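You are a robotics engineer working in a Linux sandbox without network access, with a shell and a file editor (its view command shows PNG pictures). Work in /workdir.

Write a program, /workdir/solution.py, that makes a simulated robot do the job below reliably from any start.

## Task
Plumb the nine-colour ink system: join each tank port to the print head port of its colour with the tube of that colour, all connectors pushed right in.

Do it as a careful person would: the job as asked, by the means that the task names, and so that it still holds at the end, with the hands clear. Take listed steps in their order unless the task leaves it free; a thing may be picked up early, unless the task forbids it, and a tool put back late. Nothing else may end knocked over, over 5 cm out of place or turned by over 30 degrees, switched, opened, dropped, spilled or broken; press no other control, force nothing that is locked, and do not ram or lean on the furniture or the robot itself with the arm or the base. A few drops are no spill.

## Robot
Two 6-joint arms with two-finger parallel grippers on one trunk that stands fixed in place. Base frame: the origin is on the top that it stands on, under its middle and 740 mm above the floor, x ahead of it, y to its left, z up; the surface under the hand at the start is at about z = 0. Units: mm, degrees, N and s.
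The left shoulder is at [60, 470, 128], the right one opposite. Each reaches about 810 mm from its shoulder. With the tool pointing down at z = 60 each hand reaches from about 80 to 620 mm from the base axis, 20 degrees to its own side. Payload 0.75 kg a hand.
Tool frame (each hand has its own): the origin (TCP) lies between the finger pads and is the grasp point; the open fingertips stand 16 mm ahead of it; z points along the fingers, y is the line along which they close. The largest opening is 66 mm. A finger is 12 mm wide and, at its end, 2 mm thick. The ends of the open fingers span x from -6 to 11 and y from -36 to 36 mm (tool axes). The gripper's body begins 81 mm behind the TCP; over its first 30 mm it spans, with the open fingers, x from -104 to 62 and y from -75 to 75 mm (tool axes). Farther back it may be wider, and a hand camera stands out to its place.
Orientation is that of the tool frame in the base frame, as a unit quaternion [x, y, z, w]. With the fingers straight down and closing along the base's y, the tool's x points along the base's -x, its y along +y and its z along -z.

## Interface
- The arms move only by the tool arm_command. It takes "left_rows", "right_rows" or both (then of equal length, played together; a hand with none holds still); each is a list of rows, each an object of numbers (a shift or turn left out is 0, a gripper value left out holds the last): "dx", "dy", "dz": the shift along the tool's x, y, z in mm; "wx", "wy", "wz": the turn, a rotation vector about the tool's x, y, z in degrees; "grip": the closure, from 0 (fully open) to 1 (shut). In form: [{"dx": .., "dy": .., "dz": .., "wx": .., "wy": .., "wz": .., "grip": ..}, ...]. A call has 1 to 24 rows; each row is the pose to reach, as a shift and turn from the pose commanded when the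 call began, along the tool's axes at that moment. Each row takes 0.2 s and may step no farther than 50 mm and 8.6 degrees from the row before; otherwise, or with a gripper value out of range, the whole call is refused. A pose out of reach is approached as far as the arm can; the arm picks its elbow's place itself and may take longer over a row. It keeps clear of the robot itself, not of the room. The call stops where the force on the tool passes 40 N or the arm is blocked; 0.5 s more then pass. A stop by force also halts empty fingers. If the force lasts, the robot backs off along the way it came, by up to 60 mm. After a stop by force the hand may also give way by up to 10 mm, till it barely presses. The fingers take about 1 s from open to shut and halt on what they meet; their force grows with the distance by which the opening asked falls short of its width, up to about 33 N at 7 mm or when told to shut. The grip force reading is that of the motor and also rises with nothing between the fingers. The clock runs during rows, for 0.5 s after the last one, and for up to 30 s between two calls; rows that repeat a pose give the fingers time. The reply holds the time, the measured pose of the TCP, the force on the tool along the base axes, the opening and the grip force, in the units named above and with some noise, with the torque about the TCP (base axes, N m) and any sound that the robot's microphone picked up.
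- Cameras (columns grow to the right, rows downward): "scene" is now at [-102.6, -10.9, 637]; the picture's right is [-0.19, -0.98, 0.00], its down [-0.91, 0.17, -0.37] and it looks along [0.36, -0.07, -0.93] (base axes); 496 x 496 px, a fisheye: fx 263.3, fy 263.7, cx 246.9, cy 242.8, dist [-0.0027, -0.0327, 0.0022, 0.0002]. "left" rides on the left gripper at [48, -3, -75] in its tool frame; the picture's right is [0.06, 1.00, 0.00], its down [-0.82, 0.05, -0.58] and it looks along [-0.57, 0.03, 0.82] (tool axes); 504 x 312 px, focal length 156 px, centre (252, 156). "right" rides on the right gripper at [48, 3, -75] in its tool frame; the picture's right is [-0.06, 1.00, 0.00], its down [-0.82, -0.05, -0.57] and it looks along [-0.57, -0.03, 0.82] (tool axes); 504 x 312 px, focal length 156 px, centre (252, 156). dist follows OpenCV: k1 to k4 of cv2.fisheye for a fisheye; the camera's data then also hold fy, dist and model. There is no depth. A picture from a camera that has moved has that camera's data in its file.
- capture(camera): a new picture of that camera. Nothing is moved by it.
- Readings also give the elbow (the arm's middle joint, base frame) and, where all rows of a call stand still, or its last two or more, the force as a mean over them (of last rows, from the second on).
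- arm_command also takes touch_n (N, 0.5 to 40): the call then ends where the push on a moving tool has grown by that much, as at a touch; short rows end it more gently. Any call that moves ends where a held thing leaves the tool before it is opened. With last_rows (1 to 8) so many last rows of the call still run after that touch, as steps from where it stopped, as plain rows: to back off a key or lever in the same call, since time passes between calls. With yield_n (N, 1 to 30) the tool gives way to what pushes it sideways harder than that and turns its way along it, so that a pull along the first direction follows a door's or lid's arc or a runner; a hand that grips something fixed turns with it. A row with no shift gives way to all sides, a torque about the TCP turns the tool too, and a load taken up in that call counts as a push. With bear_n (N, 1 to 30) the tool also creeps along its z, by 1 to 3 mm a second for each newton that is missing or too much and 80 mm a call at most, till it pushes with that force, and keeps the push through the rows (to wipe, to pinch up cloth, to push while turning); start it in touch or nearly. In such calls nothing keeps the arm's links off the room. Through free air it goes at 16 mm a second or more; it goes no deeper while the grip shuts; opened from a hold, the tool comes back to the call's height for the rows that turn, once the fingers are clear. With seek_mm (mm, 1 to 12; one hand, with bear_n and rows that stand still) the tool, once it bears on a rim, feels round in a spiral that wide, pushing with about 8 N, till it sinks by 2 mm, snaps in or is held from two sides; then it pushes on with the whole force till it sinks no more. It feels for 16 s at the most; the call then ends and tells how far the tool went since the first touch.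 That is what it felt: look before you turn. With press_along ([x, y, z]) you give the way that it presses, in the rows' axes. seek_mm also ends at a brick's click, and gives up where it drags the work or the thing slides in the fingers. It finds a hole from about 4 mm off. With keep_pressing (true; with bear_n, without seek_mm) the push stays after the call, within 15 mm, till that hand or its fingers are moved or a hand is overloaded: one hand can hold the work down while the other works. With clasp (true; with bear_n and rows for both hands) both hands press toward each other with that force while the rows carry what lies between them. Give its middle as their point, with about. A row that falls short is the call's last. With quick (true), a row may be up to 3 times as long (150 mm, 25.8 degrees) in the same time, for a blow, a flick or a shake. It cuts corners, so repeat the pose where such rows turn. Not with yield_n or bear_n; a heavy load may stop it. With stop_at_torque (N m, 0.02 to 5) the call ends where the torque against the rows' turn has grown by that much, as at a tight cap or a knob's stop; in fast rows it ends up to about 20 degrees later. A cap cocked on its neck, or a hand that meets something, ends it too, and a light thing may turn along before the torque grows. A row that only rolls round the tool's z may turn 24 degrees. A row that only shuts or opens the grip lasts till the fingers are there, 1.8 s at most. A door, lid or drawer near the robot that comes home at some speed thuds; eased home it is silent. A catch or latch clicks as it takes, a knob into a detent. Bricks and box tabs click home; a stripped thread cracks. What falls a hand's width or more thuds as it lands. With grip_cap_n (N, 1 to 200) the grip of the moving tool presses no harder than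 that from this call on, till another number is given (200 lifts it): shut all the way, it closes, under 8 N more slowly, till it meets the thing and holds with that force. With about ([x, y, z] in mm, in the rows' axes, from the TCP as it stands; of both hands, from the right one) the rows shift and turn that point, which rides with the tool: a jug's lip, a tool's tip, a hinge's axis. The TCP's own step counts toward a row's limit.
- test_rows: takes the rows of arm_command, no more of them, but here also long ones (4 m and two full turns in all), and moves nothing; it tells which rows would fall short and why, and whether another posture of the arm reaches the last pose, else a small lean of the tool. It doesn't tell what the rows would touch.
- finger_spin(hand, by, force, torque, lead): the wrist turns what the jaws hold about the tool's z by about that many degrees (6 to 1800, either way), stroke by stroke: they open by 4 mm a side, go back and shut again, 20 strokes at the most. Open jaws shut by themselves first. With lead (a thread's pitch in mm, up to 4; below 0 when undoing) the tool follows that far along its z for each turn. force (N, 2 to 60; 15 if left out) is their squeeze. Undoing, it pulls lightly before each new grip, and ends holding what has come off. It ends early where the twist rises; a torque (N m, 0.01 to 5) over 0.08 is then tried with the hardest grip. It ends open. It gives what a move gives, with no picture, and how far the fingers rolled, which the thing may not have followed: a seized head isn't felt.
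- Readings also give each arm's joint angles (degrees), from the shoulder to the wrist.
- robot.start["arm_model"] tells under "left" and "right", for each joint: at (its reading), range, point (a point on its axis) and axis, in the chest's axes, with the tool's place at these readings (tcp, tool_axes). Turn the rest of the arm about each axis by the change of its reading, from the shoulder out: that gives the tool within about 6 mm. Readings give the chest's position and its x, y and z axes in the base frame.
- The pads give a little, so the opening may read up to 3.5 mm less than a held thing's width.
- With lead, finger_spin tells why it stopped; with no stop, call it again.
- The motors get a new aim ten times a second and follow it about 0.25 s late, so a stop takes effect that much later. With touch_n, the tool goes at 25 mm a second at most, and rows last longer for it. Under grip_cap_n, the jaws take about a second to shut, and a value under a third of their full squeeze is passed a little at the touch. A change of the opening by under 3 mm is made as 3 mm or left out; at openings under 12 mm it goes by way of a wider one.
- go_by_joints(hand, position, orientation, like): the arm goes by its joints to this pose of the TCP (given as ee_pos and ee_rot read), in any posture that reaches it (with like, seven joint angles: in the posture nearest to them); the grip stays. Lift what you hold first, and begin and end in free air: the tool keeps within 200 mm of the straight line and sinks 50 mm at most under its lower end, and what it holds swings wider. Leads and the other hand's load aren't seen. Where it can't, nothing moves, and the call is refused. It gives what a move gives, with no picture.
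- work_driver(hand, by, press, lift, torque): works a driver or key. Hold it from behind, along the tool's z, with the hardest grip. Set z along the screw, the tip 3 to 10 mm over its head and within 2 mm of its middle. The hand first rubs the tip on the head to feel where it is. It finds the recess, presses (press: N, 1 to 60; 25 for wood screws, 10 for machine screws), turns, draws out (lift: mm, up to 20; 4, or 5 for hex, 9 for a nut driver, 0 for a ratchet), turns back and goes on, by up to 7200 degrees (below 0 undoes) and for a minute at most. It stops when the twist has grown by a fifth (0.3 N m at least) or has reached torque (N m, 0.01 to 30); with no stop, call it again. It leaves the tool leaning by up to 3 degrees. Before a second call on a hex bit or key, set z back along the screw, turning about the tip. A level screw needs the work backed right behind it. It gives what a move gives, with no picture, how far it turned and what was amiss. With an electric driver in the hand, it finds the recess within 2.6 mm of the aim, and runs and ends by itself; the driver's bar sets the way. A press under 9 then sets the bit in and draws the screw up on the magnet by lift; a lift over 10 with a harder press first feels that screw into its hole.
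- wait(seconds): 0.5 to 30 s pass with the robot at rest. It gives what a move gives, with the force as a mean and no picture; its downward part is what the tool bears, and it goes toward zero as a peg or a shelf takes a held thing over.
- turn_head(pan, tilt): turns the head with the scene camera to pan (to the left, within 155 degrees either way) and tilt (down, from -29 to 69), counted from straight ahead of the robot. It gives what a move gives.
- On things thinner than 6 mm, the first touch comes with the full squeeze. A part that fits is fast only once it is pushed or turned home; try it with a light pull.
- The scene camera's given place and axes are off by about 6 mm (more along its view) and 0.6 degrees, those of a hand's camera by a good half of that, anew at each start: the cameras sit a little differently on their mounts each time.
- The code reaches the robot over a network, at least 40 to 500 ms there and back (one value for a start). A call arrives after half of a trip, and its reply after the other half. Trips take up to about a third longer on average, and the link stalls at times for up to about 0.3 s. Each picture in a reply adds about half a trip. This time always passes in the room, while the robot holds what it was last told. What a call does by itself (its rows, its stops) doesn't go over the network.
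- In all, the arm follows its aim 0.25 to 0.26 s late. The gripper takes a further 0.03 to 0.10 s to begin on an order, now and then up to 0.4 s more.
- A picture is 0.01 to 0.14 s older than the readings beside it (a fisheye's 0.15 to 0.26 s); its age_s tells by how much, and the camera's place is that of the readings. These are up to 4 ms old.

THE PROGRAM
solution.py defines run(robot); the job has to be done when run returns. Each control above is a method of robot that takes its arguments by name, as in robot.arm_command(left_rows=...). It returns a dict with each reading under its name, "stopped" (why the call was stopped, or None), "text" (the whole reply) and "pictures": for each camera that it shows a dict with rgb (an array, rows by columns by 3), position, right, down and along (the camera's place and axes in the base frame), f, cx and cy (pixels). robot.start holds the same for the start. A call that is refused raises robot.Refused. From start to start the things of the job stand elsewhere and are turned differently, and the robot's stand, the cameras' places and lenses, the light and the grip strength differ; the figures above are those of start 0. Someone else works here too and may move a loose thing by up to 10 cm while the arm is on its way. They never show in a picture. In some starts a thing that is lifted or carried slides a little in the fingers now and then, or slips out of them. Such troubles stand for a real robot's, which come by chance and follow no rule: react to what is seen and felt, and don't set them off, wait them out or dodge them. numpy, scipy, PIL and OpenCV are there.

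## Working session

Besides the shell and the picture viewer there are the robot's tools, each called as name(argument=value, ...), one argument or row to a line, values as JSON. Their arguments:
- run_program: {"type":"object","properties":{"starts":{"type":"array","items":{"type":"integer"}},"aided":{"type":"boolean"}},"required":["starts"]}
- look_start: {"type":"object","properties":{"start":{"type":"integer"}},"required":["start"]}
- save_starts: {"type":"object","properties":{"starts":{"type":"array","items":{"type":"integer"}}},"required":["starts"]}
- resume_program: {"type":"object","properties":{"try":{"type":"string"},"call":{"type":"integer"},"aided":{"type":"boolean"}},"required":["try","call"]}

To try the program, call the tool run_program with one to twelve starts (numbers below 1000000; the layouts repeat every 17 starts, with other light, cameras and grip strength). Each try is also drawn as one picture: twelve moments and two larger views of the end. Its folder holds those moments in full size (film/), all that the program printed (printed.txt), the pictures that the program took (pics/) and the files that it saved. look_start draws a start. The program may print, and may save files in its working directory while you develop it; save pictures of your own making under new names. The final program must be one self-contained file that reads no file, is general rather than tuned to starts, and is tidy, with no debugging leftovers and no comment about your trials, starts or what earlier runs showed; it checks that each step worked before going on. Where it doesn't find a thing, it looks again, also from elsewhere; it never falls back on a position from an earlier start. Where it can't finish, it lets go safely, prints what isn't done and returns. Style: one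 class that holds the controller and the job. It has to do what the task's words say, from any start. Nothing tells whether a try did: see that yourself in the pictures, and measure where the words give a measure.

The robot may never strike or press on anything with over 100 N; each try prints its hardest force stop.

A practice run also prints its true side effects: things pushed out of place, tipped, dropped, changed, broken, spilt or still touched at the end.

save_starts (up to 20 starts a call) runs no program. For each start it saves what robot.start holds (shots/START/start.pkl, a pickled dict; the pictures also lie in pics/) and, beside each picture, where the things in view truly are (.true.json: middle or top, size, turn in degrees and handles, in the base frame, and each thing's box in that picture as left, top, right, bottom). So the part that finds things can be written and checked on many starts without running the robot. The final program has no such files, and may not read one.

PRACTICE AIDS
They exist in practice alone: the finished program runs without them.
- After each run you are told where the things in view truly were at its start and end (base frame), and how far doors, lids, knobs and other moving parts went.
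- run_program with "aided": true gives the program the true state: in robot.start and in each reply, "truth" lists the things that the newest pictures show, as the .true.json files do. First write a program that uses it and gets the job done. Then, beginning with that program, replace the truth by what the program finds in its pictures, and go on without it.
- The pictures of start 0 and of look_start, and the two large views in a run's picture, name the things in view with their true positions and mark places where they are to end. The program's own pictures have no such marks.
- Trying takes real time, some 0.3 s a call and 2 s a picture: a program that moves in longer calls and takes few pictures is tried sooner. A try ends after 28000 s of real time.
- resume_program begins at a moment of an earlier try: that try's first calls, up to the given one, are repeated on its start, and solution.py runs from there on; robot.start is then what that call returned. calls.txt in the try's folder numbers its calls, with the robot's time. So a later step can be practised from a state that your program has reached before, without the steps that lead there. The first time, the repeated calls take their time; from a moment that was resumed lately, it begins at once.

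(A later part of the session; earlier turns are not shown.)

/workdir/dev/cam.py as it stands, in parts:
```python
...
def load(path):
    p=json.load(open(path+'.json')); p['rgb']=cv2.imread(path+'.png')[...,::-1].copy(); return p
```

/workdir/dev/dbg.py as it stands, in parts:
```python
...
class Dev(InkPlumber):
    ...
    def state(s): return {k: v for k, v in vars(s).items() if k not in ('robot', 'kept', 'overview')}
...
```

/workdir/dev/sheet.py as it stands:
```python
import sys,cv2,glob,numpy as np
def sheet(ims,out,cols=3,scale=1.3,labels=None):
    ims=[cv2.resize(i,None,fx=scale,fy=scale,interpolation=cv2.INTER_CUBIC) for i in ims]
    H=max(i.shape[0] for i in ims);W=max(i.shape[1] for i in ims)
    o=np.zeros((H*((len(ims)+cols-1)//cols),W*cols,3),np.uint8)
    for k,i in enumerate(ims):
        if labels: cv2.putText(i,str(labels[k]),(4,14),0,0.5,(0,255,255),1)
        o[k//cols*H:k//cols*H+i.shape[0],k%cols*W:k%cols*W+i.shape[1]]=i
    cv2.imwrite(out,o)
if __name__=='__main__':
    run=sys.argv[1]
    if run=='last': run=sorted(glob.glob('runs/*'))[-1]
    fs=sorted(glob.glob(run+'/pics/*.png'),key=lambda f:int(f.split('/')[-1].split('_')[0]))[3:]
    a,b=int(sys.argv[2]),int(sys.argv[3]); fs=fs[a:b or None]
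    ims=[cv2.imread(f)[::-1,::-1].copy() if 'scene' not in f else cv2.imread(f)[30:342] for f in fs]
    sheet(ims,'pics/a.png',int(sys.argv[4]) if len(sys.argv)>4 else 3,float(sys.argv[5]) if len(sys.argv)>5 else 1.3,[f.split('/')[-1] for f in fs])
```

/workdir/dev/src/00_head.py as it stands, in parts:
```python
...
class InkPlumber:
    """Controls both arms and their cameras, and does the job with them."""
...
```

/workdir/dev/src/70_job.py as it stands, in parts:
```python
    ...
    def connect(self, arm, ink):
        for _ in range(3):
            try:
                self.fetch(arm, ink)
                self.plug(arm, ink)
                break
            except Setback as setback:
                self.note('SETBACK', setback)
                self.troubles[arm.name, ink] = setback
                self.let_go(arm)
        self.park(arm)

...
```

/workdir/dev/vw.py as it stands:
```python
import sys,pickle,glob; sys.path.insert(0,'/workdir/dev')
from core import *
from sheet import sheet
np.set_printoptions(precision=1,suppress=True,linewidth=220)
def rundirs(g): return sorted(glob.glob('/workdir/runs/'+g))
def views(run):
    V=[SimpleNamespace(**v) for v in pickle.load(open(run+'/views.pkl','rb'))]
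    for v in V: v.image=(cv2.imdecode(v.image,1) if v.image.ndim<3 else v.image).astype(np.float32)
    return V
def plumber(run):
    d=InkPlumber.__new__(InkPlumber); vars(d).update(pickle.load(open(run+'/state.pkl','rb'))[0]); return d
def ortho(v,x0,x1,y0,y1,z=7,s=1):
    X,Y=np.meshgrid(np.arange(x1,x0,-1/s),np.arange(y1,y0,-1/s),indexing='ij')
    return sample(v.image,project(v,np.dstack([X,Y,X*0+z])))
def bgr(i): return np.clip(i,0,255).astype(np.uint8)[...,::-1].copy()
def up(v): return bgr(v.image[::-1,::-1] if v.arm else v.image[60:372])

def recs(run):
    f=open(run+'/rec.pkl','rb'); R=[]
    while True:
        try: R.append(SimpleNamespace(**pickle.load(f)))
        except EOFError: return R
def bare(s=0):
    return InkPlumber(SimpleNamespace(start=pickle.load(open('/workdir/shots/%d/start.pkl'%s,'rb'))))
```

run_program(
  starts=[0,1,2,4,5,6],
)

```text
start 0: the program crashed; ended at 206 s after 122 calls; force stops 0; side effects: none; picture: runs/022_start0/film.png
truly, at the start (base frame, mm): yellow ink tube middle [183.0, 65.0, 3.0]; yellow tube connector middle [150.0, 356.0, 6.0], turned 6.0 degrees; yellow tube connector middle [215.0, -226.0, 6.0], turned 6.0 degrees; blue ink tube middle [237.0, 171.0, 3.0]; blue tube connector middle [241.0, 464.0, 6.0], turned -1.0 degrees; blue tube connector middle [233.0, -122.0, 6.0], turned -1.0 degrees; orange ink tube middle [278.0, 75.0, 3.0]; orange tube connector middle [276.0, 368.0, 6.0], turned 0.0 degrees; orange tube connector middle [279.0, -218.0, 6.0], turned 0.0 degrees; black ink tube middle [310.0, 134.0, 3.0]; black tube connector middle [366.0, 418.0, 6.0], turned -22.0 degrees; black tube connector middle [300.0, -158.0, 6.0], turned 0.0 degrees; pink ink tube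 middle [306.0, 186.0, 3.0]; pink tube connector middle [283.0, 478.0, 6.0], turned 5.0 degrees; pink tube connector middle [318.0, -107.0, 6.0], turned 2.0 degrees; green ink tube middle [357.0, 117.0, 3.0]
truly, at the end (base frame, mm): yellow ink tube middle [183.0, 65.0, 3.0]; yellow tube connector middle [150.0, 356.0, 6.0], turned 6.0 degrees; yellow tube connector middle [215.0, -226.0, 6.0], turned 6.0 degrees; blue ink tube middle [237.0, 171.0, 3.0]; blue tube connector middle [233.0, -122.0, 6.0], turned -1.0 degrees; orange ink tube middle [278.0, 75.0, 3.0]; orange tube connector middle [279.0, -218.0, 6.0], turned 0.0 degrees; black ink tube middle [310.0, 134.0, 3.0]; black tube connector middle [300.0, -158.0, 6.0], turned 0.0 degrees; pink ink tube middle [306.0, 186.0, 3.0]; pink tube connector middle [318.0, -107.0, 6.0], turned 2.0 degrees; green ink tube middle [357.0, 117.0, 3.0]; green tube connector middle [377.0, 408.0, 6.0], turned -13.0 degrees; green tube connector middle [355.0, -176.0, 6.0], turned 0.0 degrees; grey ink tube middle [390.0, 108.0, 3.0]; grey tube connector middle [390.0, 401.0, 6.0], turned 0.0 degrees
Cannot go on: Can't pickle <class '<run_path>.Setback'>: import of module '<run_path>' failed
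Not done: the black tube is not in its tank port; it was not reached
Not done: the grey tube is not in its tank port; it was not reached
Not done: the blue tube is not in its tank port; it was not reached
Not done: the red tube is not in its tank port; it was not reached
Not done: the pink tube is not in its tank port; it was not reached
Not done: the yellow tube is not in its tank port; it was not reached
Not done: the orange tube is not in its tank port; it was not reached
Not done: the green tube is not in its tank port; it was not reached
Not done: the black tube is not in its print head port; it was not reached
Not done: the grey tube is not in its print head port; it was not reached
Not done: the blue tube is not in its print head port; it was not reached
Not done: the teal tube is not in its print head port; it was not reached
Not done: the red tube is not in its print head port; it was not reached
Not done: the pink tube is not in its print head port; it was not reached
Not done: the yellow tube is not in its print head port; it was not reached
Not done: the orange tube is not in its print head port; it was not reached
Not done: the green tube is not in its print head port; it was not reached
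Traceback (most recent call last):
  File "solution.py", line 1281, in run
    def run(robot): guarded(Dev(robot), Dev.do_job)
                    ~~~~~~~^^^^^^^^^^^^^^^^^^^^^^^^
  File "solution.py", line 1278, in guarded
    d.finish()
    ~~~~~~~~^^
  File "solution.py", line 1274, in finish
    def finish(s): s.save(); s.dump('')
                             ~~~~~~^^^^
  File "solution.py", line 1267, in dump
    pickle.dump((s.state(), s.robot.n), open('state%s.pkl' % (s.robot.n if name is None else name), 'wb'))
    ~~~~~~~~~~~^^^^^^^^^^^^^^^^^^^^^^^^^^^^^^^^^^^^^^^^^^^^^^^^^^^^^^^^^^^^^^^^^^^^^^^^^^^^^^^^^^^^^^^^^^^
_pickle.PicklingError: Can't pickle <class '<run_path>.Setback'>: import of module '<run_path>' failed

start 1: the program ran to its end; ended at 752 s after 532 calls; force stops 0; side effects: none; picture: runs/022_start1/film.png
truly, at the start (base frame, mm): yellow ink tube middle [159.0, 156.0, 3.0]; yellow tube connector middle [203.0, 446.0, 6.0], turned -9.0 degrees; yellow tube connector middle [115.0, -134.0, 6.0], turned -9.0 degrees; blue ink tube middle [240.0, 132.0, 3.0]; blue tube connector middle [240.0, 425.0, 6.0], turned 0.0 degrees; blue tube connector middle [240.0, -161.0, 6.0], turned 0.0 degrees; orange ink tube middle [313.0, 2.0, 3.0]; orange tube connector middle [267.0, 291.0, 6.0], turned 5.0 degrees; orange tube connector middle [354.0, -287.0, 6.0], turned 9.0 degrees; black ink tube middle [297.0, 185.0, 3.0]; black tube connector middle [304.0, 478.0, 6.0], turned -2.0 degrees; black tube connector middle [287.0, -108.0, 6.0], turned -2.0 degrees; pink ink tube middle [343.0, 212.0, 3.0]; pink tube connector middle [353.0, 504.0, 6.0], turned -2.0 degrees; pink tube connector middle [333.0, -81.0, 7.0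], turned -2.0 degrees; green ink tube middle [360.0, 132.0, 3.0]
truly, at the end (base frame, mm): yellow ink tube middle [353.0, 75.0, 18.0]; yellow tube connector middle [487.0, 219.0, 40.0], turned -92.0 degrees; blue ink tube middle [380.0, 158.0, 22.0]; blue tube connector middle [488.0, 371.0, 40.0], turned -89.0 degrees; orange ink tube middle [376.0, 9.0, 18.0]; orange tube connector middle [488.0, 181.0, 40.0], turned -89.0 degrees; orange tube connector middle [488.0, -200.0, 40.0], turned 94.0 degrees; black ink tube middle [392.0, 211.0, 24.0]; black tube connector middle [488.0, 447.0, 40.0], turned -89.0 degrees; pink ink tube middle [387.0, 53.0, 15.0]; pink tube connector middle [488.0, 257.0, 40.0], turned -90.0 degrees; green ink tube middle [359.0, 25.0, 14.0]; green tube connector middle [487.0, 143.0, 40.0], turned -89.0 degrees; grey ink tube middle [382.0, 202.0, 14.0]; grey tube connector middle [488.0, 409.0, 40.0], turned -88.0 degrees; grey tube connector middle [487.0, 40.0, 40.0], turned 58.0 degrees
All nine tubes are plugged in at both ends.

start 2: the program ran to its end; ended at 767 s after 585 calls; force stops 0; side effects: none; picture: runs/022_start2/film.png
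truly, at the start (base frame, mm): yellow ink tube middle [158.0, 102.0, 3.0]; yellow tube connector middle [207.0, 391.0, 6.0], turned -10.0 degrees; yellow tube connector middle [110.0, -187.0, 6.0], turned -9.0 degrees; blue ink tube middle [223.0, 199.0, 3.0]; blue tube connector middle [255.0, 478.0, 6.0], turned -18.0 degrees; blue tube connector middle [279.0, -82.0, 6.0], turned 12.0 degrees; orange ink tube middle [250.0, 75.0, 3.0]; orange tube connector middle [277.0, 365.0, 6.0], turned 3.0 degrees; orange tube connector middle [236.0, -215.0, 6.0], turned 1.0 degrees; black ink tube middle [267.0, 206.0, 4.0]; black tube connector middle [217.0, 493.0, 7.0], turned -1.0 degrees; black tube connector middle [298.0, -82.0, 6.0], turned -4.0 degrees; pink ink tube middle [350.0, 187.0, 3.0]; pink tube connector middle [360.0, 480.0, 6.0], turned -2.0 degrees; pink tube connector middle [340.0, -106.0, 6.0], turned -2.0 degrees; green ink tube middle [326.0, 106.0, 3.0]
truly, at the end (base frame, mm): yellow ink tube middle [353.0, 75.0, 19.0]; yellow tube connector middle [488.0, 219.0, 40.0], turned -88.0 degrees; blue ink tube middle [388.0, 154.0, 21.0]; blue tube connector middle [488.0, 371.0, 40.0], turned -88.0 degrees; orange ink tube middle [393.0, 25.0, 24.0]; orange tube connector middle [488.0, 181.0, 40.0], turned -90.0 degrees; orange tube connector middle [488.0, -200.0, 40.0], turned 89.0 degrees; black ink tube middle [396.0, 211.0, 26.0]; black tube connector middle [487.0, 447.0, 40.0], turned -89.0 degrees; pink ink tube middle [388.0, 58.0, 18.0]; pink tube connector middle [487.0, 257.0, 40.0], turned -89.0 degrees; green ink tube middle [353.0, 2.0, 16.0]; green tube connector middle [488.0, 143.0, 40.0], turned -88.0 degrees; grey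 ink tube middle [378.0, 203.0, 14.0]; grey tube connector middle [488.0, 409.0, 40.0], turned -89.0 degrees; grey tube connector middle [488.0, 40.0, 40.0], turned 97.0 degrees
All nine tubes are plugged in at both ends.

start 4: the program ran to its end; ended at 789 s after 523 calls; force stops 0; side effects: none; picture: runs/022_start4/film.png
truly, at the start (base frame, mm): yellow ink tube middle [236.0, 188.0, 3.0]; yellow tube connector middle [286.0, 476.0, 6.0], turned -9.0 degrees; yellow tube connector middle [172.0, -97.0, 6.0], turned -14.0 degrees; blue ink tube middle [236.0, 116.0, 3.0]; blue tube connector middle [207.0, 405.0, 6.0], turned 8.0 degrees; blue tube connector middle [231.0, -175.0, 6.0], turned 0.0 degrees; orange ink tube middle [268.0, 109.0, 4.0]; orange tube connector middle [268.0, 402.0, 10.0], turned 3.0 degrees; orange tube connector middle [270.0, -183.0, 7.0], turned 0.0 degrees; black ink tube middle [272.0, 180.0, 3.0]; black tube connector middle [240.0, 471.0, 6.0], turned 4.0 degrees; black tube connector middle [295.0, -111.0, 6.0], turned 1.0 degrees; pink ink tube middle [330.0, 108.0, 3.0]; pink tube connector middle [330.0, 401.0, 6.0], turned 0.0 degrees; pink tube connector middle [330.0, -185.0, 6.0], turned 0.0 degrees; green ink tube middle [355.0, 170.0, 3.0]
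truly, at the end (base frame, mm): yellow ink tube middle [354.0, 76.0, 16.0]; yellow tube connector middle [488.0, 219.0, 40.0], turned -88.0 degrees; blue ink tube middle [380.0, 159.0, 22.0]; blue tube connector middle [488.0, 371.0, 40.0], turned -89.0 degrees; orange ink tube middle [379.0, 12.0, 17.0]; orange tube connector middle [488.0, 181.0, 40.0], turned -87.0 degrees; orange tube connector middle [488.0, -200.0, 40.0], turned 90.0 degrees; black ink tube middle [392.0, 211.0, 24.0]; black tube connector middle [488.0, 447.0, 40.0], turned -90.0 degrees; pink ink tube middle [384.0, 52.0, 17.0]; pink tube connector middle [488.0, 257.0, 40.0], turned -90.0 degrees; green ink tube middle [367.0, 36.0, 13.0]; green tube connector middle [488.0, 143.0, 40.0], turned -90.0 degrees; grey ink tube middle [379.0, 204.0, 14.0]; red ink tube middle [383.0, 103.0, 14.0]; red tube connector middle [488.0, 295.0, 40.0], turned -88.0 degrees
All nine tubes are plugged in at both ends.

start 5: the program crashed; ended at 196 s after 119 calls; force stops 0; side effects: none; picture: runs/022_start5/film.png
truly, at the start (base frame, mm): yellow ink tube middle [227.0, 45.0, 3.0]; yellow tube connector middle [174.0, 332.0, 6.0], turned 8.0 degrees; yellow tube connector middle [273.0, -245.0, 6.0], turned 10.0 degrees; blue ink tube middle [274.0, 197.0, 4.0]; blue tube connector middle [328.0, 484.0, 6.0], turned -9.0 degrees; blue tube connector middle [234.0, -93.0, 7.0], turned -11.0 degrees; orange ink tube middle [205.0, 170.0, 3.0]; orange tube connector middle [228.0, 461.0, 6.0], turned 0.0 degrees; orange tube connector middle [163.0, -119.0, 6.0], turned -7.0 degrees; black ink tube middle [287.0, 135.0, 3.0]; black tube connector middle [284.0, 428.0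, 6.0], turned -4.0 degrees; black tube connector middle [293.0, -158.0, 6.0], turned 1.0 degrees; pink ink tube middle [330.0, 108.0, 3.0]; pink tube connector middle [330.0, 401.0, 6.0], turned 0.0 degrees; pink tube connector middle [330.0, -185.0, 6.0], turned 0.0 degrees; green ink tube middle [360.0, 132.0, 3.0]
truly, at the end (base frame, mm): yellow ink tube middle [227.0, 45.0, 3.0]; yellow tube connector middle [174.0, 332.0, 6.0], turned 8.0 degrees; yellow tube connector middle [273.0, -245.0, 6.0], turned 10.0 degrees; blue ink tube middle [274.0, 197.0, 4.0]; blue tube connector middle [234.0, -93.0, 7.0], turned -11.0 degrees; orange ink tube middle [205.0, 170.0, 3.0]; orange tube connector middle [163.0, -119.0, 6.0], turned -7.0 degrees; black ink tube middle [287.0, 135.0, 3.0]; black tube connector middle [293.0, -158.0, 6.0], turned 1.0 degrees; pink ink tube middle [330.0, 108.0, 3.0]; pink tube connector middle [330.0, -185.0, 6.0], turned 0.0 degrees; green ink tube middle [352.0, 132.0, 3.0]; green tube connector middle [360.0, -161.0, 6.0], turned 0.0 degrees; grey ink tube middle [382.0, 53.0, 3.0]; grey tube connector middle [369.0, -239.0, 6.0], turned -3.0 degrees; red ink tube middle [407.0, 129.0, 3.0]
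Cannot go on: Can't pickle <class '<run_path>.Setback'>: import of module '<run_path>' failed
Not done: the black tube is not in its tank port; it was not reached
Not done: the grey tube is not in its tank port; it was not reached
Not done: the blue tube is not in its tank port; it was not reached
Not done: the red tube is not in its tank port; it was not reached
Not done: the pink tube is not in its tank port; it was not reached
Not done: the yellow tube is not in its tank port; it was not reached
Not done: the orange tube is not in its tank port; it was not reached
Not done: the green tube is not in its tank port; it was not reached
Not done: the black tube is not in its print head port; it was not reached
Not done: the grey tube is not in its print head port; it was not reached
Not done: the blue tube is not in its print head port; it was not reached
Not done: the red tube is not in its print head port; it was not reached
Not done: the pink tube is not in its print head port; it was not reached
Not done: the yellow tube is not in its print head port; it was not reached
Not done: the orange tube is not in its print head port; it was not reached
Not done: the green tube is not in its print head port; it was not reached
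Traceback (most recent call last):
  File "solution.py", line 1281, in run
    def run(robot): guarded(Dev(robot), Dev.do_job)
                    ~~~~~~~^^^^^^^^^^^^^^^^^^^^^^^^
  File "solution.py", line 1278, in guarded
    d.finish()
    ~~~~~~~~^^
  File "solution.py", line 1274, in finish
    def finish(s): s.save(); s.dump('')
                             ~~~~~~^^^^
  File "solution.py", line 1267, in dump
    pickle.dump((s.state(), s.robot.n), open('state%s.pkl' % (s.robot.n if name is None else name), 'wb'))
    ~~~~~~~~~~~^^^^^^^^^^^^^^^^^^^^^^^^^^^^^^^^^^^^^^^^^^^^^^^^^^^^^^^^^^^^^^^^^^^^^^^^^^^^^^^^^^^^^^^^^^^
_pickle.PicklingError: Can't pickle <class '<run_path>.Setback'>: import of module '<run_path>' failed

start 6: the program crashed; ended at 233 s after 126 calls; force stops 0; side effects: none; picture: runs/022_start6/film.png
truly, at the start (base frame, mm): yellow ink tube middle [217.0, 28.0, 3.0]; yellow tube connector middle [173.0, 317.0, 6.0], turned 7.0 degrees; yellow tube connector middle [261.0, -262.0, 6.0], turned 9.0 degrees; blue ink tube middle [241.0, 132.0, 4.0]; blue tube connector middle [242.0, 425.0, 6.0], turned 0.0 degrees; blue tube connector middle [236.0, -161.0, 7.0], turned -8.0 degrees; orange ink tube middle [255.0, 185.0, 3.0]; orange tube connector middle [223.0, 475.0, 7.0], turned 4.0 degrees; orange tube connector middle [273.0, -107.0, 6.0], turned 5.0 degrees; black ink tube middle [226.0, 188.0, 4.0]; black tube connector middle [265.0, 477.0, 6.0], turned -3.0 degrees; black tube connector middle [184.0, -102.0, 6.0], turned -4.0 degrees; pink ink tube middle [305.0, 89.0, 3.0]; pink tube connector middle [328.0, 381.0, 6.0], turned -5.0 degrees; pink tube connector middle [281.0, -203.0, 6.0], turned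 -5.0 degrees; green ink tube middle [360.0, 132.0, 3.0]
truly, at the end (base frame, mm): yellow ink tube middle [217.0, 28.0, 3.0]; yellow tube connector middle [173.0, 317.0, 6.0], turned 7.0 degrees; yellow tube connector middle [261.0, -262.0, 6.0], turned 9.0 degrees; blue ink tube middle [241.0, 132.0, 4.0]; blue tube connector middle [236.0, -161.0, 7.0], turned -8.0 degrees; orange ink tube middle [255.0, 185.0, 3.0]; orange tube connector middle [273.0, -107.0, 6.0], turned 5.0 degrees; black ink tube middle [226.0, 188.0, 4.0]; black tube connector middle [184.0, -102.0, 6.0], turned -4.0 degrees; pink ink tube middle [305.0, 89.0, 3.0]; pink tube connector middle [281.0, -203.0, 6.0], turned -5.0 degrees; green ink tube middle [360.0, 132.0, 3.0]; green tube connector middle [360.0, 425.0, 6.0], turned 0.0 degrees; green tube connector middle [360.0, -161.0, 6.0], turned 0.0 degrees; grey ink tube middle [393.0, 81.0, 3.0]; grey tube connector middle [388.0, 374.0, 6.0], turned 1.0 degrees
Cannot go on: Can't pickle <class '<run_path>.Setback'>: import of module '<run_path>' failed
Not done: the black tube is not in its tank port; it was not reached
Not done: the grey tube is not in its tank port; it was not reached
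Not done: the blue tube is not in its tank port; it was not reached
Not done: the teal tube is not in its tank port; its connector slipped out of the fingers
Not done: the red tube is not in its tank port; it was not reached
Not done: the pink tube is not in its tank port; it was not reached
Not done: the yellow tube is not in its tank port; it was not reached
Not done: the orange tube is not in its tank port; it was not reached
Not done: the green tube is not in its tank port; it was not reached
Not done: the black tube is not in its print head port; it was not reached
Not done: the grey tube is not in its print head port; it was not reached
Not done: the blue tube is not in its print head port; it was not reached
Not done: the red tube is not in its print head port; it was not reached
Not done: the pink tube is not in its print head port; it was not reached
Not done: the yellow tube is not in its print head port; it was not reached
Not done: the orange tube is not in its print head port; it was not reached
Not done: the green tube is not in its print head port; it was not reached
Traceback (most recent call last):
  File "solution.py", line 1281, in run
    def run(robot): guarded(Dev(robot), Dev.do_job)
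                    ~~~~~~~^^^^^^^^^^^^^^^^^^^^^^^^
  File "solution.py", line 1278, in guarded
    d.finish()
    ~~~~~~~~^^
  File "solution.py", line 1274, in finish
    def finish(s): s.save(); s.dump('')
                             ~~~~~~^^^^
  File "solution.py", line 1267, in dump
    pickle.dump((s.state(), s.robot.n), open('state%s.pkl' % (s.robot.n if name is None else name), 'wb'))
    ~~~~~~~~~~~^^^^^^^^^^^^^^^^^^^^^^^^^^^^^^^^^^^^^^^^^^^^^^^^^^^^^^^^^^^^^^^^^^^^^^^^^^^^^^^^^^^^^^^^^^^
_pickle.PicklingError: Can't pickle <class '<run_path>.Setback'>: import of module '<run_path>' failed
```

```bash
cd /workdir/dev; sed -i "s/self.troubles\[arm.name, ink\] = setback/self.troubles[arm.name, ink] = str(setback)/" src/70_job.py; python3 s.py '022*' 2>&1 | cut -c1-600 | grep -v CRASH
```

```text
## 022_start0 done 1 clean 0 snap depth 
## 022_start1 done 18 clean 16 snap depth 
405 R blue @409(1.32 245 -158 -90) t0.7 419:sight failed h(-0.1 0. -0.4) tap0.8 p11:5.2 SNAP19:10.7
506 R yellow @511(1.41 116 -143 -96) g[0,-6] t0.5 522:sight failed h(-0.8 0.1 0.1) tap-0.5 p11:4.7 SNAP15:9.8
## 022_start2 done 18 clean 15 snap depth 
329 R blue @333(1.33 285 -84 -73) t1.0 343:sight failed h(-1.3 -0.2 -1.4) tap0.1 p11:3.9 SNAP15:9.
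502 L yellow @509(1.39 205 390 79) t3.0 h(0.6 0.1 -0.6) tap1.6 p11:1.6 h(0.7 0.1 -0.7) felt1.8 h(1.6 0.1 -0.7) tap1.5 p11:5.8 SNAP19:12.1
557 R yellow @562(1.40 113 -173 -108) g[0,-18] t1.5 573:sight failed h(-1. -0. -0.8) tap0.8 p11:5.3 SNAP19:10.5
## 022_start4 done 18 clean 16 snap depth 
445 R yellow @450(1.36 163 -143 -99) g[0,-6] t1.5 461:sight failed h(1.1 0.1 -0.4) tap-0.2 p11:4.6 SNAP15:9.1
472 R blue @476(1.35 231 -174 -90) t1.2 486:sight failed h(-1.7 0. 0.1) tap0.7 p11:6.4 SNAP15:10.6
## 022_start5 done 2 clean 1 snap depth 
## 022_start6 done 1 clean 1 snap depth 
```

View /workdir/runs/022_start2/film.png

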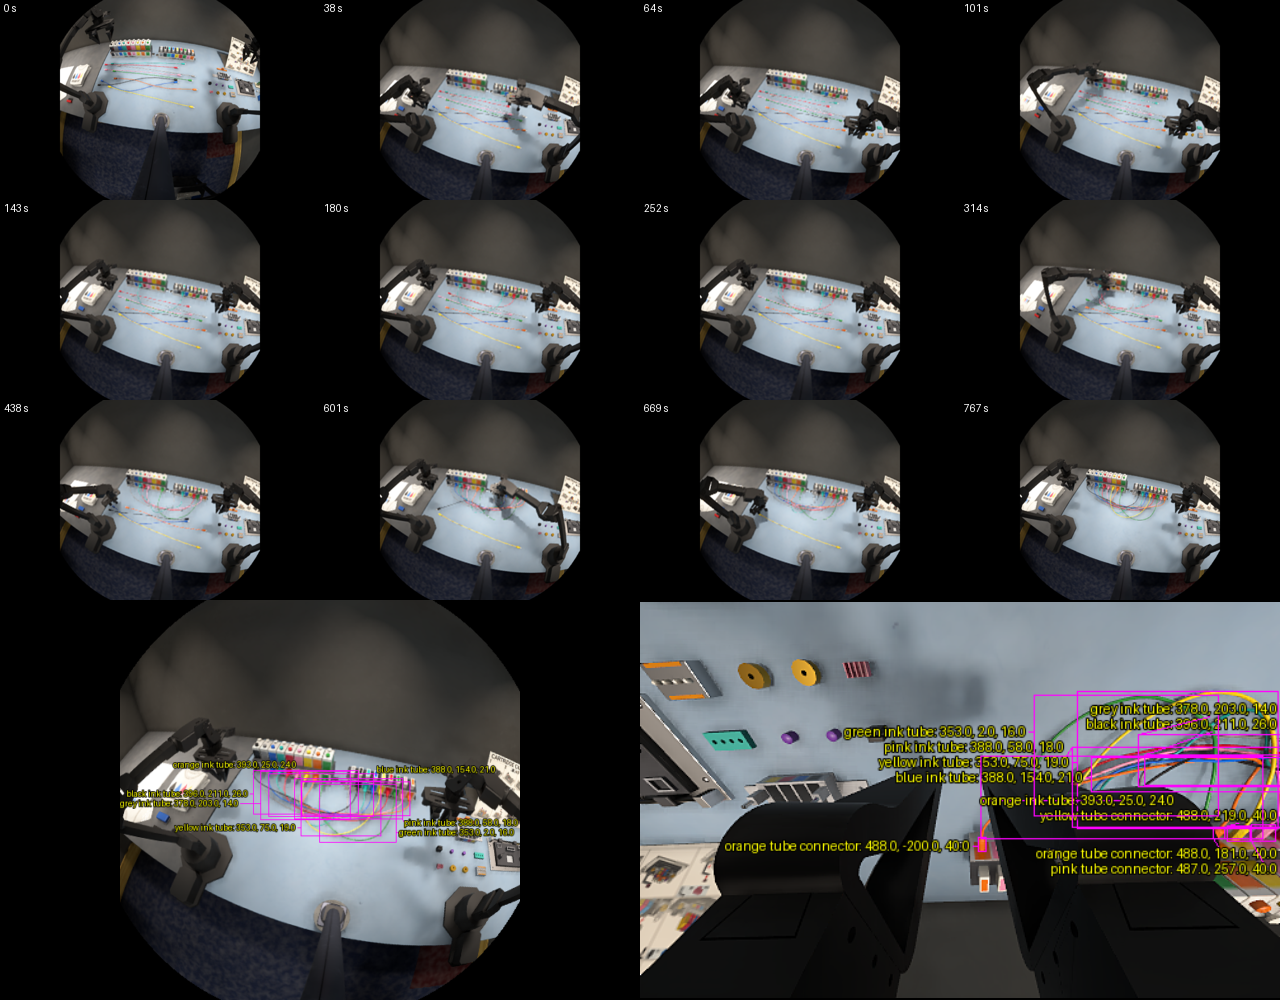

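```bash
cd /workdir/dev; python3 s.py '022_start[056]' full 2>&1 | cut -c1-700 | sed 's/[0-9]*:CRASH.*//'
```

```text
## 022_start0 done 1 clean 0 snap depth 
45 L teal @49(1.31 441 355 94) g[0,-18] t0.6 h(0.5 0.7 9.9) tap2.5 p11:4.1 h(1.7 0.1 0.2) felt7.8 h(-1.4 3.1 0.6) !89 its connector has slid back in the fingers! @96(1.43 453 367 68) g[0,-12] st(0.5 -8) d-8:0.4 t0.4 h(2.4 0.1 -0.6) tap1.5 p11:5.7 SNAP19:10.9 
## 022_start5 done 2 clean 1 snap depth 
45 R teal @49(1.49 452 -123 -90) g[0,18] t2.0 h(0.3 0. -0.8) tap1.2 p11:6.2 SNAP19:11.6
71 L teal @75(1.34 467 457 93) g[-8,-24] t1.6 <81 stopped in row 4 (left hand): the held thing left the tool; the comman> !86 its connector slipped out of the fingers! @92(1.31 477 461 84) g[-8,-24] t1.9 h(-0.2 4.5 0.3) tap0.6 p11:3.3 SNAP23:8.6 
## 022_start6 done 1 clean 1 snap depth 
45 R teal @49(1.41 458 -217 -89) g[0,18] t0.7 h(-2.2 -0.1 -1.) tap0.4 p11:3.7 SNAP19:9.5
70 L teal @74(1.43 471 394 104) g[-24,-24] t3.0 w11.2 <80 stopped in row 3 (left hand): the held thing left the tool; the comman> !85 its connector slipped out of the fingers! @91(1.47 474 405 98) g[-16,-24] t2.3 <97 stopped in row 3 (left hand): the held thing left the tool; the comman> !102 its connector slipped out of the fingers! @108(1.46 480 410 92) g[-16,-24] t2.6 <114 stopped in row 3 (left hand): the held thing left the tool; the comman> !119 its connector slipped out of the fingers! 
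```

```bash
cd /workdir/dev; cat hv.py; grep -v "^#" ../runs/022_start0/notes.txt | awk '/===== left teal/{f=1} f' | head -90 | cut -c1-210
```

```text
from vw import *
# hv.py glob a b cols scale : zoomed fingertips with the held model drawn
ims=[];L=[]
a,b=int(sys.argv[2]),int(sys.argv[3]); S=float(sys.argv[5]); only=sys.argv[6] if len(sys.argv)>6 else ''
for run in rundirs(sys.argv[1]):
  d=plumber(run)
  for v in views(run):
    if not(v.arm and a<=v.n<=b and v.by!='look_down' and v.stage): continue
    if only=='m' and not hasattr(v,'held'): continue
    x0,x1,y0,y1=217,287,108,200
    im=v.image[y0:y1,x0:x1]; im=255*(im/np.percentile(im,99.8)).clip(0,1)**.7
    im=cv2.resize(bgr(im),None,fx=S,fy=S,interpolation=cv2.INTER_CUBIC)
    def dot(P,c):
        for p in project(v,P): cv2.circle(im,tuple(np.rint(((p-[x0,y0]+.5)*S-.5)*4).astype(int)),4,c,-1,cv2.LINE_AA,2)
    an=np.linspace(0,2*np.pi,12,endpoint=False); c=np.c_[0*an,np.cos(an),np.sin(an)]
    if hasattr(v,'held'):
        p,R=d.true_chain(v.arm,v.q)[:2]
        dot(p+d.held_points(v.held,np.r_[c*6.7-[15,0,0],[[12.3,0,4.3]]])@R.T,(0,0,255)); dot(p+d.held_points(v.held,[[18,0,0]])@R.T,(255,0,255))
    if hasattr(v,'port'): dot(v.port[0]+(c*3.5)@v.port[1].T,(0,255,255))
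    ims.append(im[::-1,::-1].copy()); L.append('%s:%d'%(run.split('start')[1],v.n))
sheet(ims,'/workdir/pics/a.png',int(sys.argv[4]),1,L)
> 45 ===== left teal t 79.0
    left at [441.7 351.6 199.5] err [-0.   1.6 -0.5] [0.1 0.  0.1] F [-7.7  1.7 -3.5] w 23.8 way [-1  1 -1 -1  1 -1] trim [0. 0. 0.]
> 47 found 200 1.45 441 350 95
> 47 grasp [0, -18]
    left at [436.8 344.5  62.3] err [-0.5  0.9  1.6] [-0.3 -0.1 -0.1] F [ 1.5 -1.   2.8] w 23.8 way [ 1  1  1 -1 -1  1] trim [0. 0. 0.]
> 49 found 30 1.31 441 355 94
> 49 grasp [0, -18]
> 49 steps [0.  0.  0.5 8. ]
    left at [429.7 347.2  44.8] err [-0.4  0.1  0.7] [-0.3 -0.1 -0.1] F [ 0.5 -1.2  3.2] w 16.7 way [-1  1  1 -1 -1  1] trim [0. 0. 0.]
    left at [434.8 347.8  31.5] err [0.5 0.3 0.4] [ 0.1 -0.1 -0.1] F [-5.6  3.5  2.6] w 16.7 way [-1  1 -1 -1 -1  1] trim [ 0.4 -0.1 -0.7]
    left at [438.3 347.6  21.2] err [ 0.2 -0.2  1.6] [ 0.1 -0.2 -0. ] F [-6.7  2.8  6.2] w 17.0 way [-1  1 -1 -1 -1  1] trim [ 0.1 -0.3 -0.9]
> 52 down 0 0.6
> 54 closed table 0.6 12.4 32.7
    left at [427.5 346.1  99.1] err [ 0.7 -0.8 -0. ] [-0.1 -0.1  0.1] F [-0.2  0.1 -4.1] w 12.4 way [ 1 -1 -1  1  1 -1] trim [ 0.1 -0.3 -0.9]
    left at [439.6 334.4  55.2] err [-0.6  0.4 -0.2] [ 0.2  0.1 -0.1] F [ 1.2 -0.7  3.5] w 12.4 way [-1  1  1 -1 -1  1] trim [0. 0. 0.]
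    left at [448.9 333.7  55. ] err [-0.3 -0.4 -0.4] [ 0.   0.2 -0.2] F [-6.3  1.1  0.2] w 12.4 way [-1  1 -1  1  1 -1] trim [0. 0. 0.]
    left at [458.8 334.4  54.9] err [ 0.6  0.4 -0.5] [ 0.1  0.2 -0.2] F [-6.6  1.8  0.2] w 12.4 way [-1  1 -1  1  1 -1] trim [0.3 0.4 0.4]
    sight 70 [-0.3 -0.  -0.1 -0.1  0.2 -0.1] [ -0.2   0.   -0.2  -0.1   0.1   4.9   0.1   0.1   0.1   0.3  -0.4  -0.4  -0.   -1.   -1.    0.7  -1.2 -12.9  -7.8   0.1]
> 59 held [ 0.5  0.6  0.7  9.9 -0.9] [164 109]
> 59 hole [0.1 0.1] 0.74
    left at [465.3 334.2  54.1] err [-0.6  0.3  0.1] [-0.   0.   0.1] F [-6.3  2.4 -1. ] w 12.4 way [-1  1 -1  1  1 -1] trim [0.  0.2 0.7]
    left at [469.8 334.2  54. ] err [0.4 0.3 0. ] [-0.  0.  0.] F [-6.9  2.2  0.5] w 12.4 way [-1  1 -1  1  1 -1] trim [ 0.4 -0.   0.7]
> 61 before [-3.6  0.3 -0. ]
    left at [475.9 333.6  54. ] err [ 0.5 -0.3  0. ] [-0.  -0.1  0. ] F [-7.7  2.5 -0.6] w 12.4 way [-1  1 -1  1  1 -1] trim [ 0.2 -0.2  0.7]
> 62 tap [ 2.5 -0.3  0.1] [-7.7  2.5 -0.6]
> 63 push 6 [ 4.  -0.3  0.5] [-15.3   2.6   0.9] False
> 64 push 11 [ 4.1 -0.4  0.1] [-23.8   3.1   4.2] False
> 65 push 15 [ 4.3 -0.4 -0.1] [-26.2   2.    3. ] False
> 66 push 19 [ 4.3 -0.3 -0.4] [-29.5   1.3   2.8] False
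> 67 push 23 [ 5.9 -0.2 -1.2] [-29.9   1.5   0.5] False
    left at [450.9 333.8  54. ] err [ 0.5 -0.1 -0. ] [-0.   0.   0.1] F [ 8.2 -1.9 -1.8] w 12.4 way [ 1 -1  1 -1 -1  1] trim [0.3 0.4 0.4]
    left at [459.3 333.7  53.9] err [-0.1 -0.2 -0.1] [-0.1  0.  -0. ] F [-6.8  2.2 -0.5] w 12.4 way [-1  1 -1  1  1 -1] trim [0.3 0.4 0.4]
    sight 60 [-0.  -0.2 -0.1 -0.1  0.  -0.1] [ -0.2   0.1  -0.3  -0.1   0.1   5.    0.1  -0.    0.    0.3  -0.4  -0.4  -0.   -1.   -1.    0.8  -1.3 -12.8  -7.9   0.2]
> 71 held [ 1.7 -1.9  0.1  0.2 -2.6] [72 79]
> 71 hole [0.2 0. ] 0.74
    left at [459.3 337.7  66.6] err [0.7 0.5 0.2] [-0.1 -0.  -0.1] F [ 7.3 -2.  -1.3] w 12.4 way [ 1 -1  1 -1 -1  1] trim [0.4 0.5 0.5]
    left at [462.1 337.   66.3] err [ 0.5 -0.2 -0.1] [-0.1  0.1 -0.1] F [-6.   2.7 -0.1] w 12.4 way [-1  1 -1  1  1 -1] trim [-0.   0.2  0.4]
> 73 feel -9.0 [-8.5 -0.3 10.9] [-6.   2.7 -0.1]
    left at [463.  337.   66.4] err [-0.1 -0.2 -0. ] [-0.1  0.1 -0.1] F [-6.1  2.2 -0.6] w 12.4 way [-1  1 -1  1  1 -1] trim [-0.   0.2  0.4]
> 74 feel -7.5 [-7.6 -0.3 11. ] [-6.1  2.2 -0.6]
    left at [464.7 337.3  66.2] err [ 0.1  0.1 -0.2] [-0.1  0.1 -0.1] F [-6.   1.7 -0.3] w 12.4 way [-1  1 -1  1  1 -1] trim [-0.   0.2  0.4]
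> 75 feel -6.0 [-5.9 -0.  10.8] [-6.   1.7 -0.3]
    left at [466.2 337.1  66.5] err [ 0.1 -0.1  0.1] [-0.1  0.1 -0.1] F [-5.9  1.4 -1.1] w 12.4 way [-1  1 -1  1  1 -1] trim [-0.   0.2  0.4]
> 76 feel -4.5 [-4.4 -0.2 11.1] [-5.9  1.4 -1.1]
    left at [468.  337.3  66.5] err [0.4 0.1 0.1] [-0.1  0.1 -0.1] F [-6.7  2.  -1.5] w 12.4 way [-1  1 -1  1  1 -1] trim [-0.   0.2  0.4]
> 77 feel -3.0 [-2.6  0.  11.1] [-6.7  2.  -1.5]
    left at [469.9 337.2  66.6] err [0.8 0.  0.2] [-0.1  0.1 -0.1] F [-6.2  2.4 -0.9] w 12.4 way [-1  1 -1  1  1 -1] trim [-0.   0.2  0.4]
> 78 feel -1.5 [-0.7 -0.1 11.2] [-6.2  2.4 -0.9]
    left at [470.7 337.   66.4] err [ 0.1 -0.2  0. ] [-0.1  0.1 -0.1] F [-5.8  2.2  0.2] w 12.4 way [-1  1 -1  1  1 -1] trim [-0.   0.2  0.4]
> 79 feel 0.0 [ 0.1 -0.3 11. ] [-5.8  2.2  0.2]
    left at [472.  337.   66.2] err [-0.1 -0.2 -0.2] [-0.1  0.2 -0.1] F [-6.3  2.2  0.1] w 12.4 way [-1  1 -1  1  1 -1] trim [-0.   0.2  0.4]
> 80 feel 1.5 [ 1.4 -0.3 10.7] [-6.3  2.2  0.1]
    left at [473.8 337.4  66.9] err [0.2 0.2 0.5] [-0.1  0.1 -0.1] F [-6.1  1.5 -0.7] w 12.4 way [-1  1 -1  1  1 -1] trim [-0.   0.2  0.4]
> 81 feel 3.0 [ 3.2  0.1 11.5] [-6.1  1.5 -0.7]
    left at [475.2 337.7  66.5] err [0.1 0.5 0.1] [-0.1  0.1 -0.1] F [-5.5  1.8 -0.2] w 12.4 way [-1  1 -1  1  1 -1] trim [-0.   0.2  0.4]
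> 82 feel 4.5 [ 4.6  0.4 11.1] [-5.5  1.8 -0.2]
    left at [476.8 337.6  66.9] err [0.2 0.3 0.5] [-0.1  0.1 -0.1] F [-6.6  2.4 -1.4] w 12.4 way [-1  1 -1  1  1 -1] trim [-0.   0.2  0.4]
> 83 feel 6.0 [ 6.2  0.3 11.5] [-6.6  2.4 -1.4]
    left at [478.3 337.6  67.1] err [0.2 0.3 0.7] [-0.1  0.1 -0.1] F [-7.3  2.8  0. ] w 12.4 way [-1  1 -1  1  1 -1] trim [-0.   0.2  0.4]
> 84 feel 7.5 [ 7.7  0.3 11.7] [-7.3  2.8  0. ]
    left at [478.5 337.5  66.2] err [-1.1  0.3 -0.2] [-0.1  0.5 -0.1] F [-10.5   2.2   0.4] w 12.4 way [-1  1 -1  1  1 -1] trim [-0.   0.2  0.4]
> 85 feel 9.0 [ 7.8  0.2 10.6] [-10.5   2.2   0.4]
    left at [455.3 336.3  60.7] err [-0.  -0.9  0.3] [ 0.1 -0.2  0. ] F [ 5.5 -2.7 -1.7] w 12.4 way [ 1 -1  1 -1 -1  1] trim [-0.   0.2  0.4]
> 86 felt 7.8
    left at [456.4 337.1  50.4] err [-0.6 -0.1 -0.1] [0.1 0.2 0. ] F [ 1.6 -1.2  3.8] w 12.4 way [-1  1  1 -1 -1  1] trim [-0.   0.2  0.4]
    left at [463.7 336.7  50.8] err [-0.3 -0.5  0.3] [-0.1  0.3 -0. ] F [-6.4  2.2 -0.1] w 12.4 way [-1  1 -1  1  1 -1] trim [-0.   0.2  0.4]
    sight 67 [-0.2  0.1  0.1 -0.   0.2 -0.1] [ -0.2   0.   -0.2  -0.1   0.1   4.9   0.1   0.    0.1   0.3  -0.4  -0.4  -0.   -1.   -1.    0.8  -1.1 -13.1  -7.7   0.1]
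> 89 held [-1.4  0.4  3.1  0.6 -0.8] [179 106]
> 89 hole [-0.   0.1] 0.70
> 89 SETBACK its connector has slid back in the fingers
    left at [437.5 347.   23.7] err [-0.  -0.8  0.5] [0.1 0.  0.1] F [ 1.8 -1.6  3.2] w 12.4 way [ 1  1  1 -1 -1  1] trim [0. 0. 0.]
    left at [437.8 346.3  97.4] err [ 0.7 -1.   2.4] [-0.2 -0.  -0. ] F [ 1.   0.1 -3.6] w 18.4 way [ 1 -1 -1  1  1 -1] trim [0. 0. 0.]
    left at [441.5 355.1 199.5] err [ 0.3  0.  -0.5] [-0.1  0.   0.1] F [-5.5  1.  -3.1] w 24.3 way [-1  1 -1  1  1 -1] trim [0. 0. 0.]
> 94 found 200 1.40 453 368 69
> 94 grasp [0, -12]
    left at [448.6 362.   60.8] err [-0.1 -0.9  0.7] [ 0.3 -0.  -0.1] F [ 0.9 -0.3  2.7] w 24.3 way [ 1  1  1 -1 -1  1] trim [0. 0. 0.]
> 96 found 30 1.43 453 367 68
> 96 grasp [0, -12]
> 96 steps [ 0.5 -8.   4.   0. ]
    left at [443.9 363.5  43. ] err [-0.1  0.1  0.4] [ 0.1 -0.2  0.1] F [-0.3  0.   2.1] w 17.3 way [-1  1  1 -1 -1  1] trim [0. 0. 0.]
    left at [446.1 362.3  29.6] err [-0.4  0.  -0. ] [0.  0.1 0.1] F [ 0.  -0.7  2.7] w 17.3 way [-1  1  1 -1 -1  1] trim [ 0.1 -0.1 -0.4]
    left at [454.4 357.8  29. ] err [ 0.1 -1.5  0.9] [-0.1 -0.1 -0. ] F [-6.4  3.5  0.4] w 17.3 way [-1  1 -1  1  1 -1] trim [ 0.3 -0.1 -0.4]
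    left at [457.8 357.   20.4] err [ 1.5 -1.6  2.3] [-0.2 -0.3 -0. ] F [-4.7  1.2  4.9] w 17.6 way [-1  1 -1 -1 -1  1] trim [ 0.3 -0.1 -0.4]
> 100 down -8 0.4
> 102 closed table 0.4 12.2 32.9
    left at [449.5 359.1  98. ] err [ 0.  -2.1  0.4] [-0.2 -0.1 -0.1] F [ 0.  -0.4 -4.7] w 12.2 way [ 1 -1 -1  1  1 -1] trim [ 0.3 -0.1 -0.4]
    left at [440.4 334.1  54.6] err [ 0.5 -0.   0.3] [ 0.1  0.1 -0.1] F [ 0.7 -1.4  3. ] w 12.2 way [-1  1  1 -1 -1  1] trim [0. 0. 0.]
    left at [448.8 333.2  54.5] err [-0.1 -1.   0.2] [ 0.   0.3 -0.1] F [-6.1  2.5 -0.1] w 12.2 way [-1  1 -1  1  1 -1] trim [0. 0. 0.]
    left at [457.9 334.9  54.6] err [0.  0.8 0.2] [-0.   0.3  0. ] F [-6.5  2.6  0.1] w 11.9 way [-1  1 -1  1  1 -1] trim [ 0.1  1.  -0.2]
    sight 69 [-0.1 -0.  -0.2 -0.1 -0.  -0.2] [ -0.2   0.1  -0.2  -0.1   0.1   5.    0.1   0.    0.1   0.3  -0.4  -0.4  -0.   -1.   -1.    0.8  -1.3 -12.8  -7.8   0.1]
```

```bash
cd /workdir/dev; python3 hv.py '022_start[056]' 45 130 7 3.1 m
```

```text
Traceback (most recent call last):
  File "/workdir/dev/hv.py", line 6, in <module>
    d=plumber(run)
  File "/workdir/dev/vw.py", line 11, in plumber
    d=InkPlumber.__new__(InkPlumber); vars(d).update(pickle.load(open(run+'/state.pkl','rb'))[0]); return d
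                                                     ~~~~~~~~~~~^^^^^^^^^^^^^^^^^^^^^^^^^^^^^
EOFError: Ran out of input
```

View /workdir/pics/a.png

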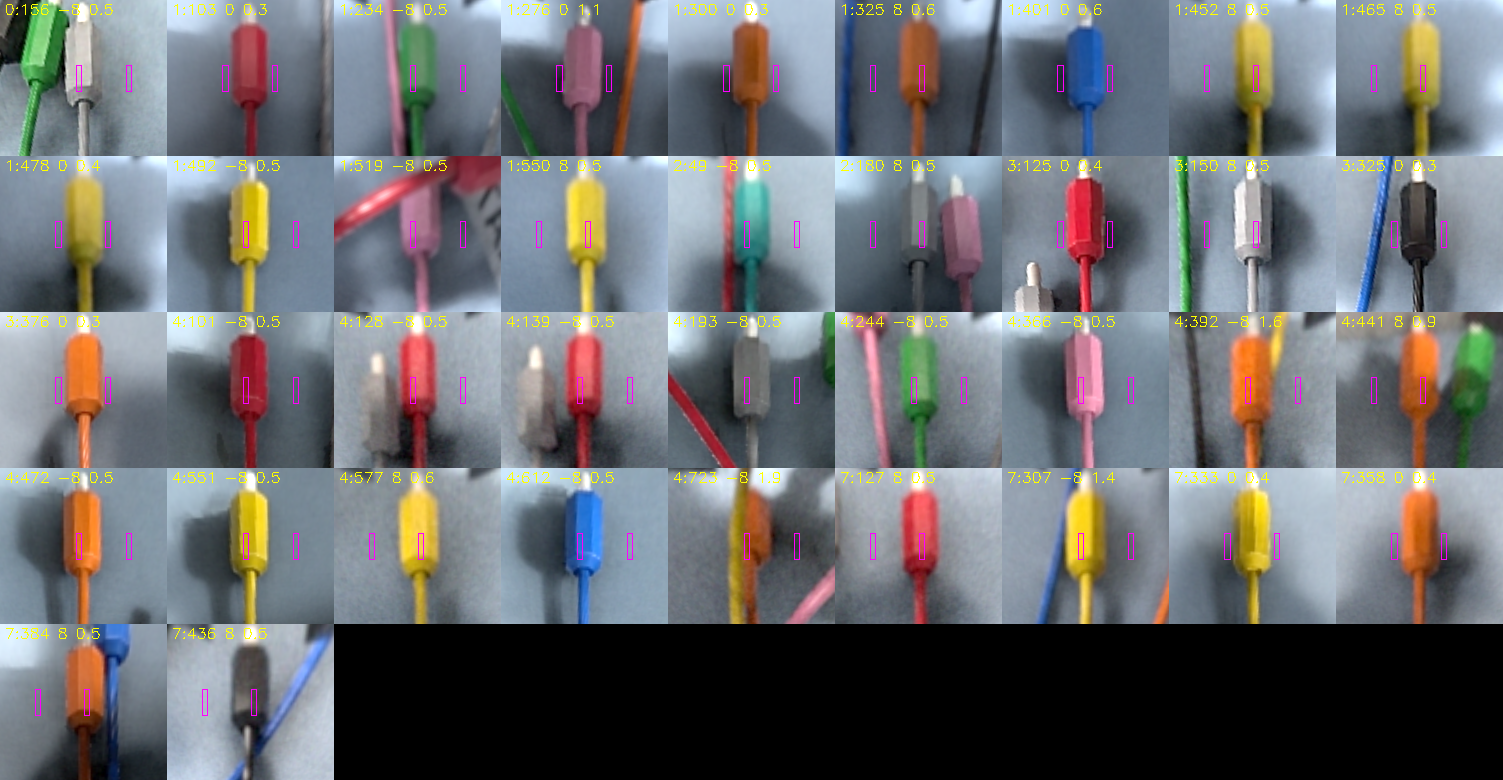

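```bash
cd /workdir/dev; python3 - <<'E'
s=open('vw.py').read()
s=s.replace("vars(d).update(pickle.load(open(run+'/state.pkl','rb'))[0]); return d","""import os
    for f in sorted(glob.glob(run+'/state*.pkl'),key=lambda f:-int(f.split('state')[-1][:-4] or 1e6)):
        try: vars(d).update(pickle.load(open(f,'rb'))[0]); return d
        except EOFError: pass""").replace("d=InkPlumber.__new__(InkPlumber); import os","d=InkPlumber.__new__(InkPlumber)")
open('vw.py','w').write(s)
E
python3 hv.py '022_start[056]' 45 130 7 3.1 m
```

```text
(no output)
```

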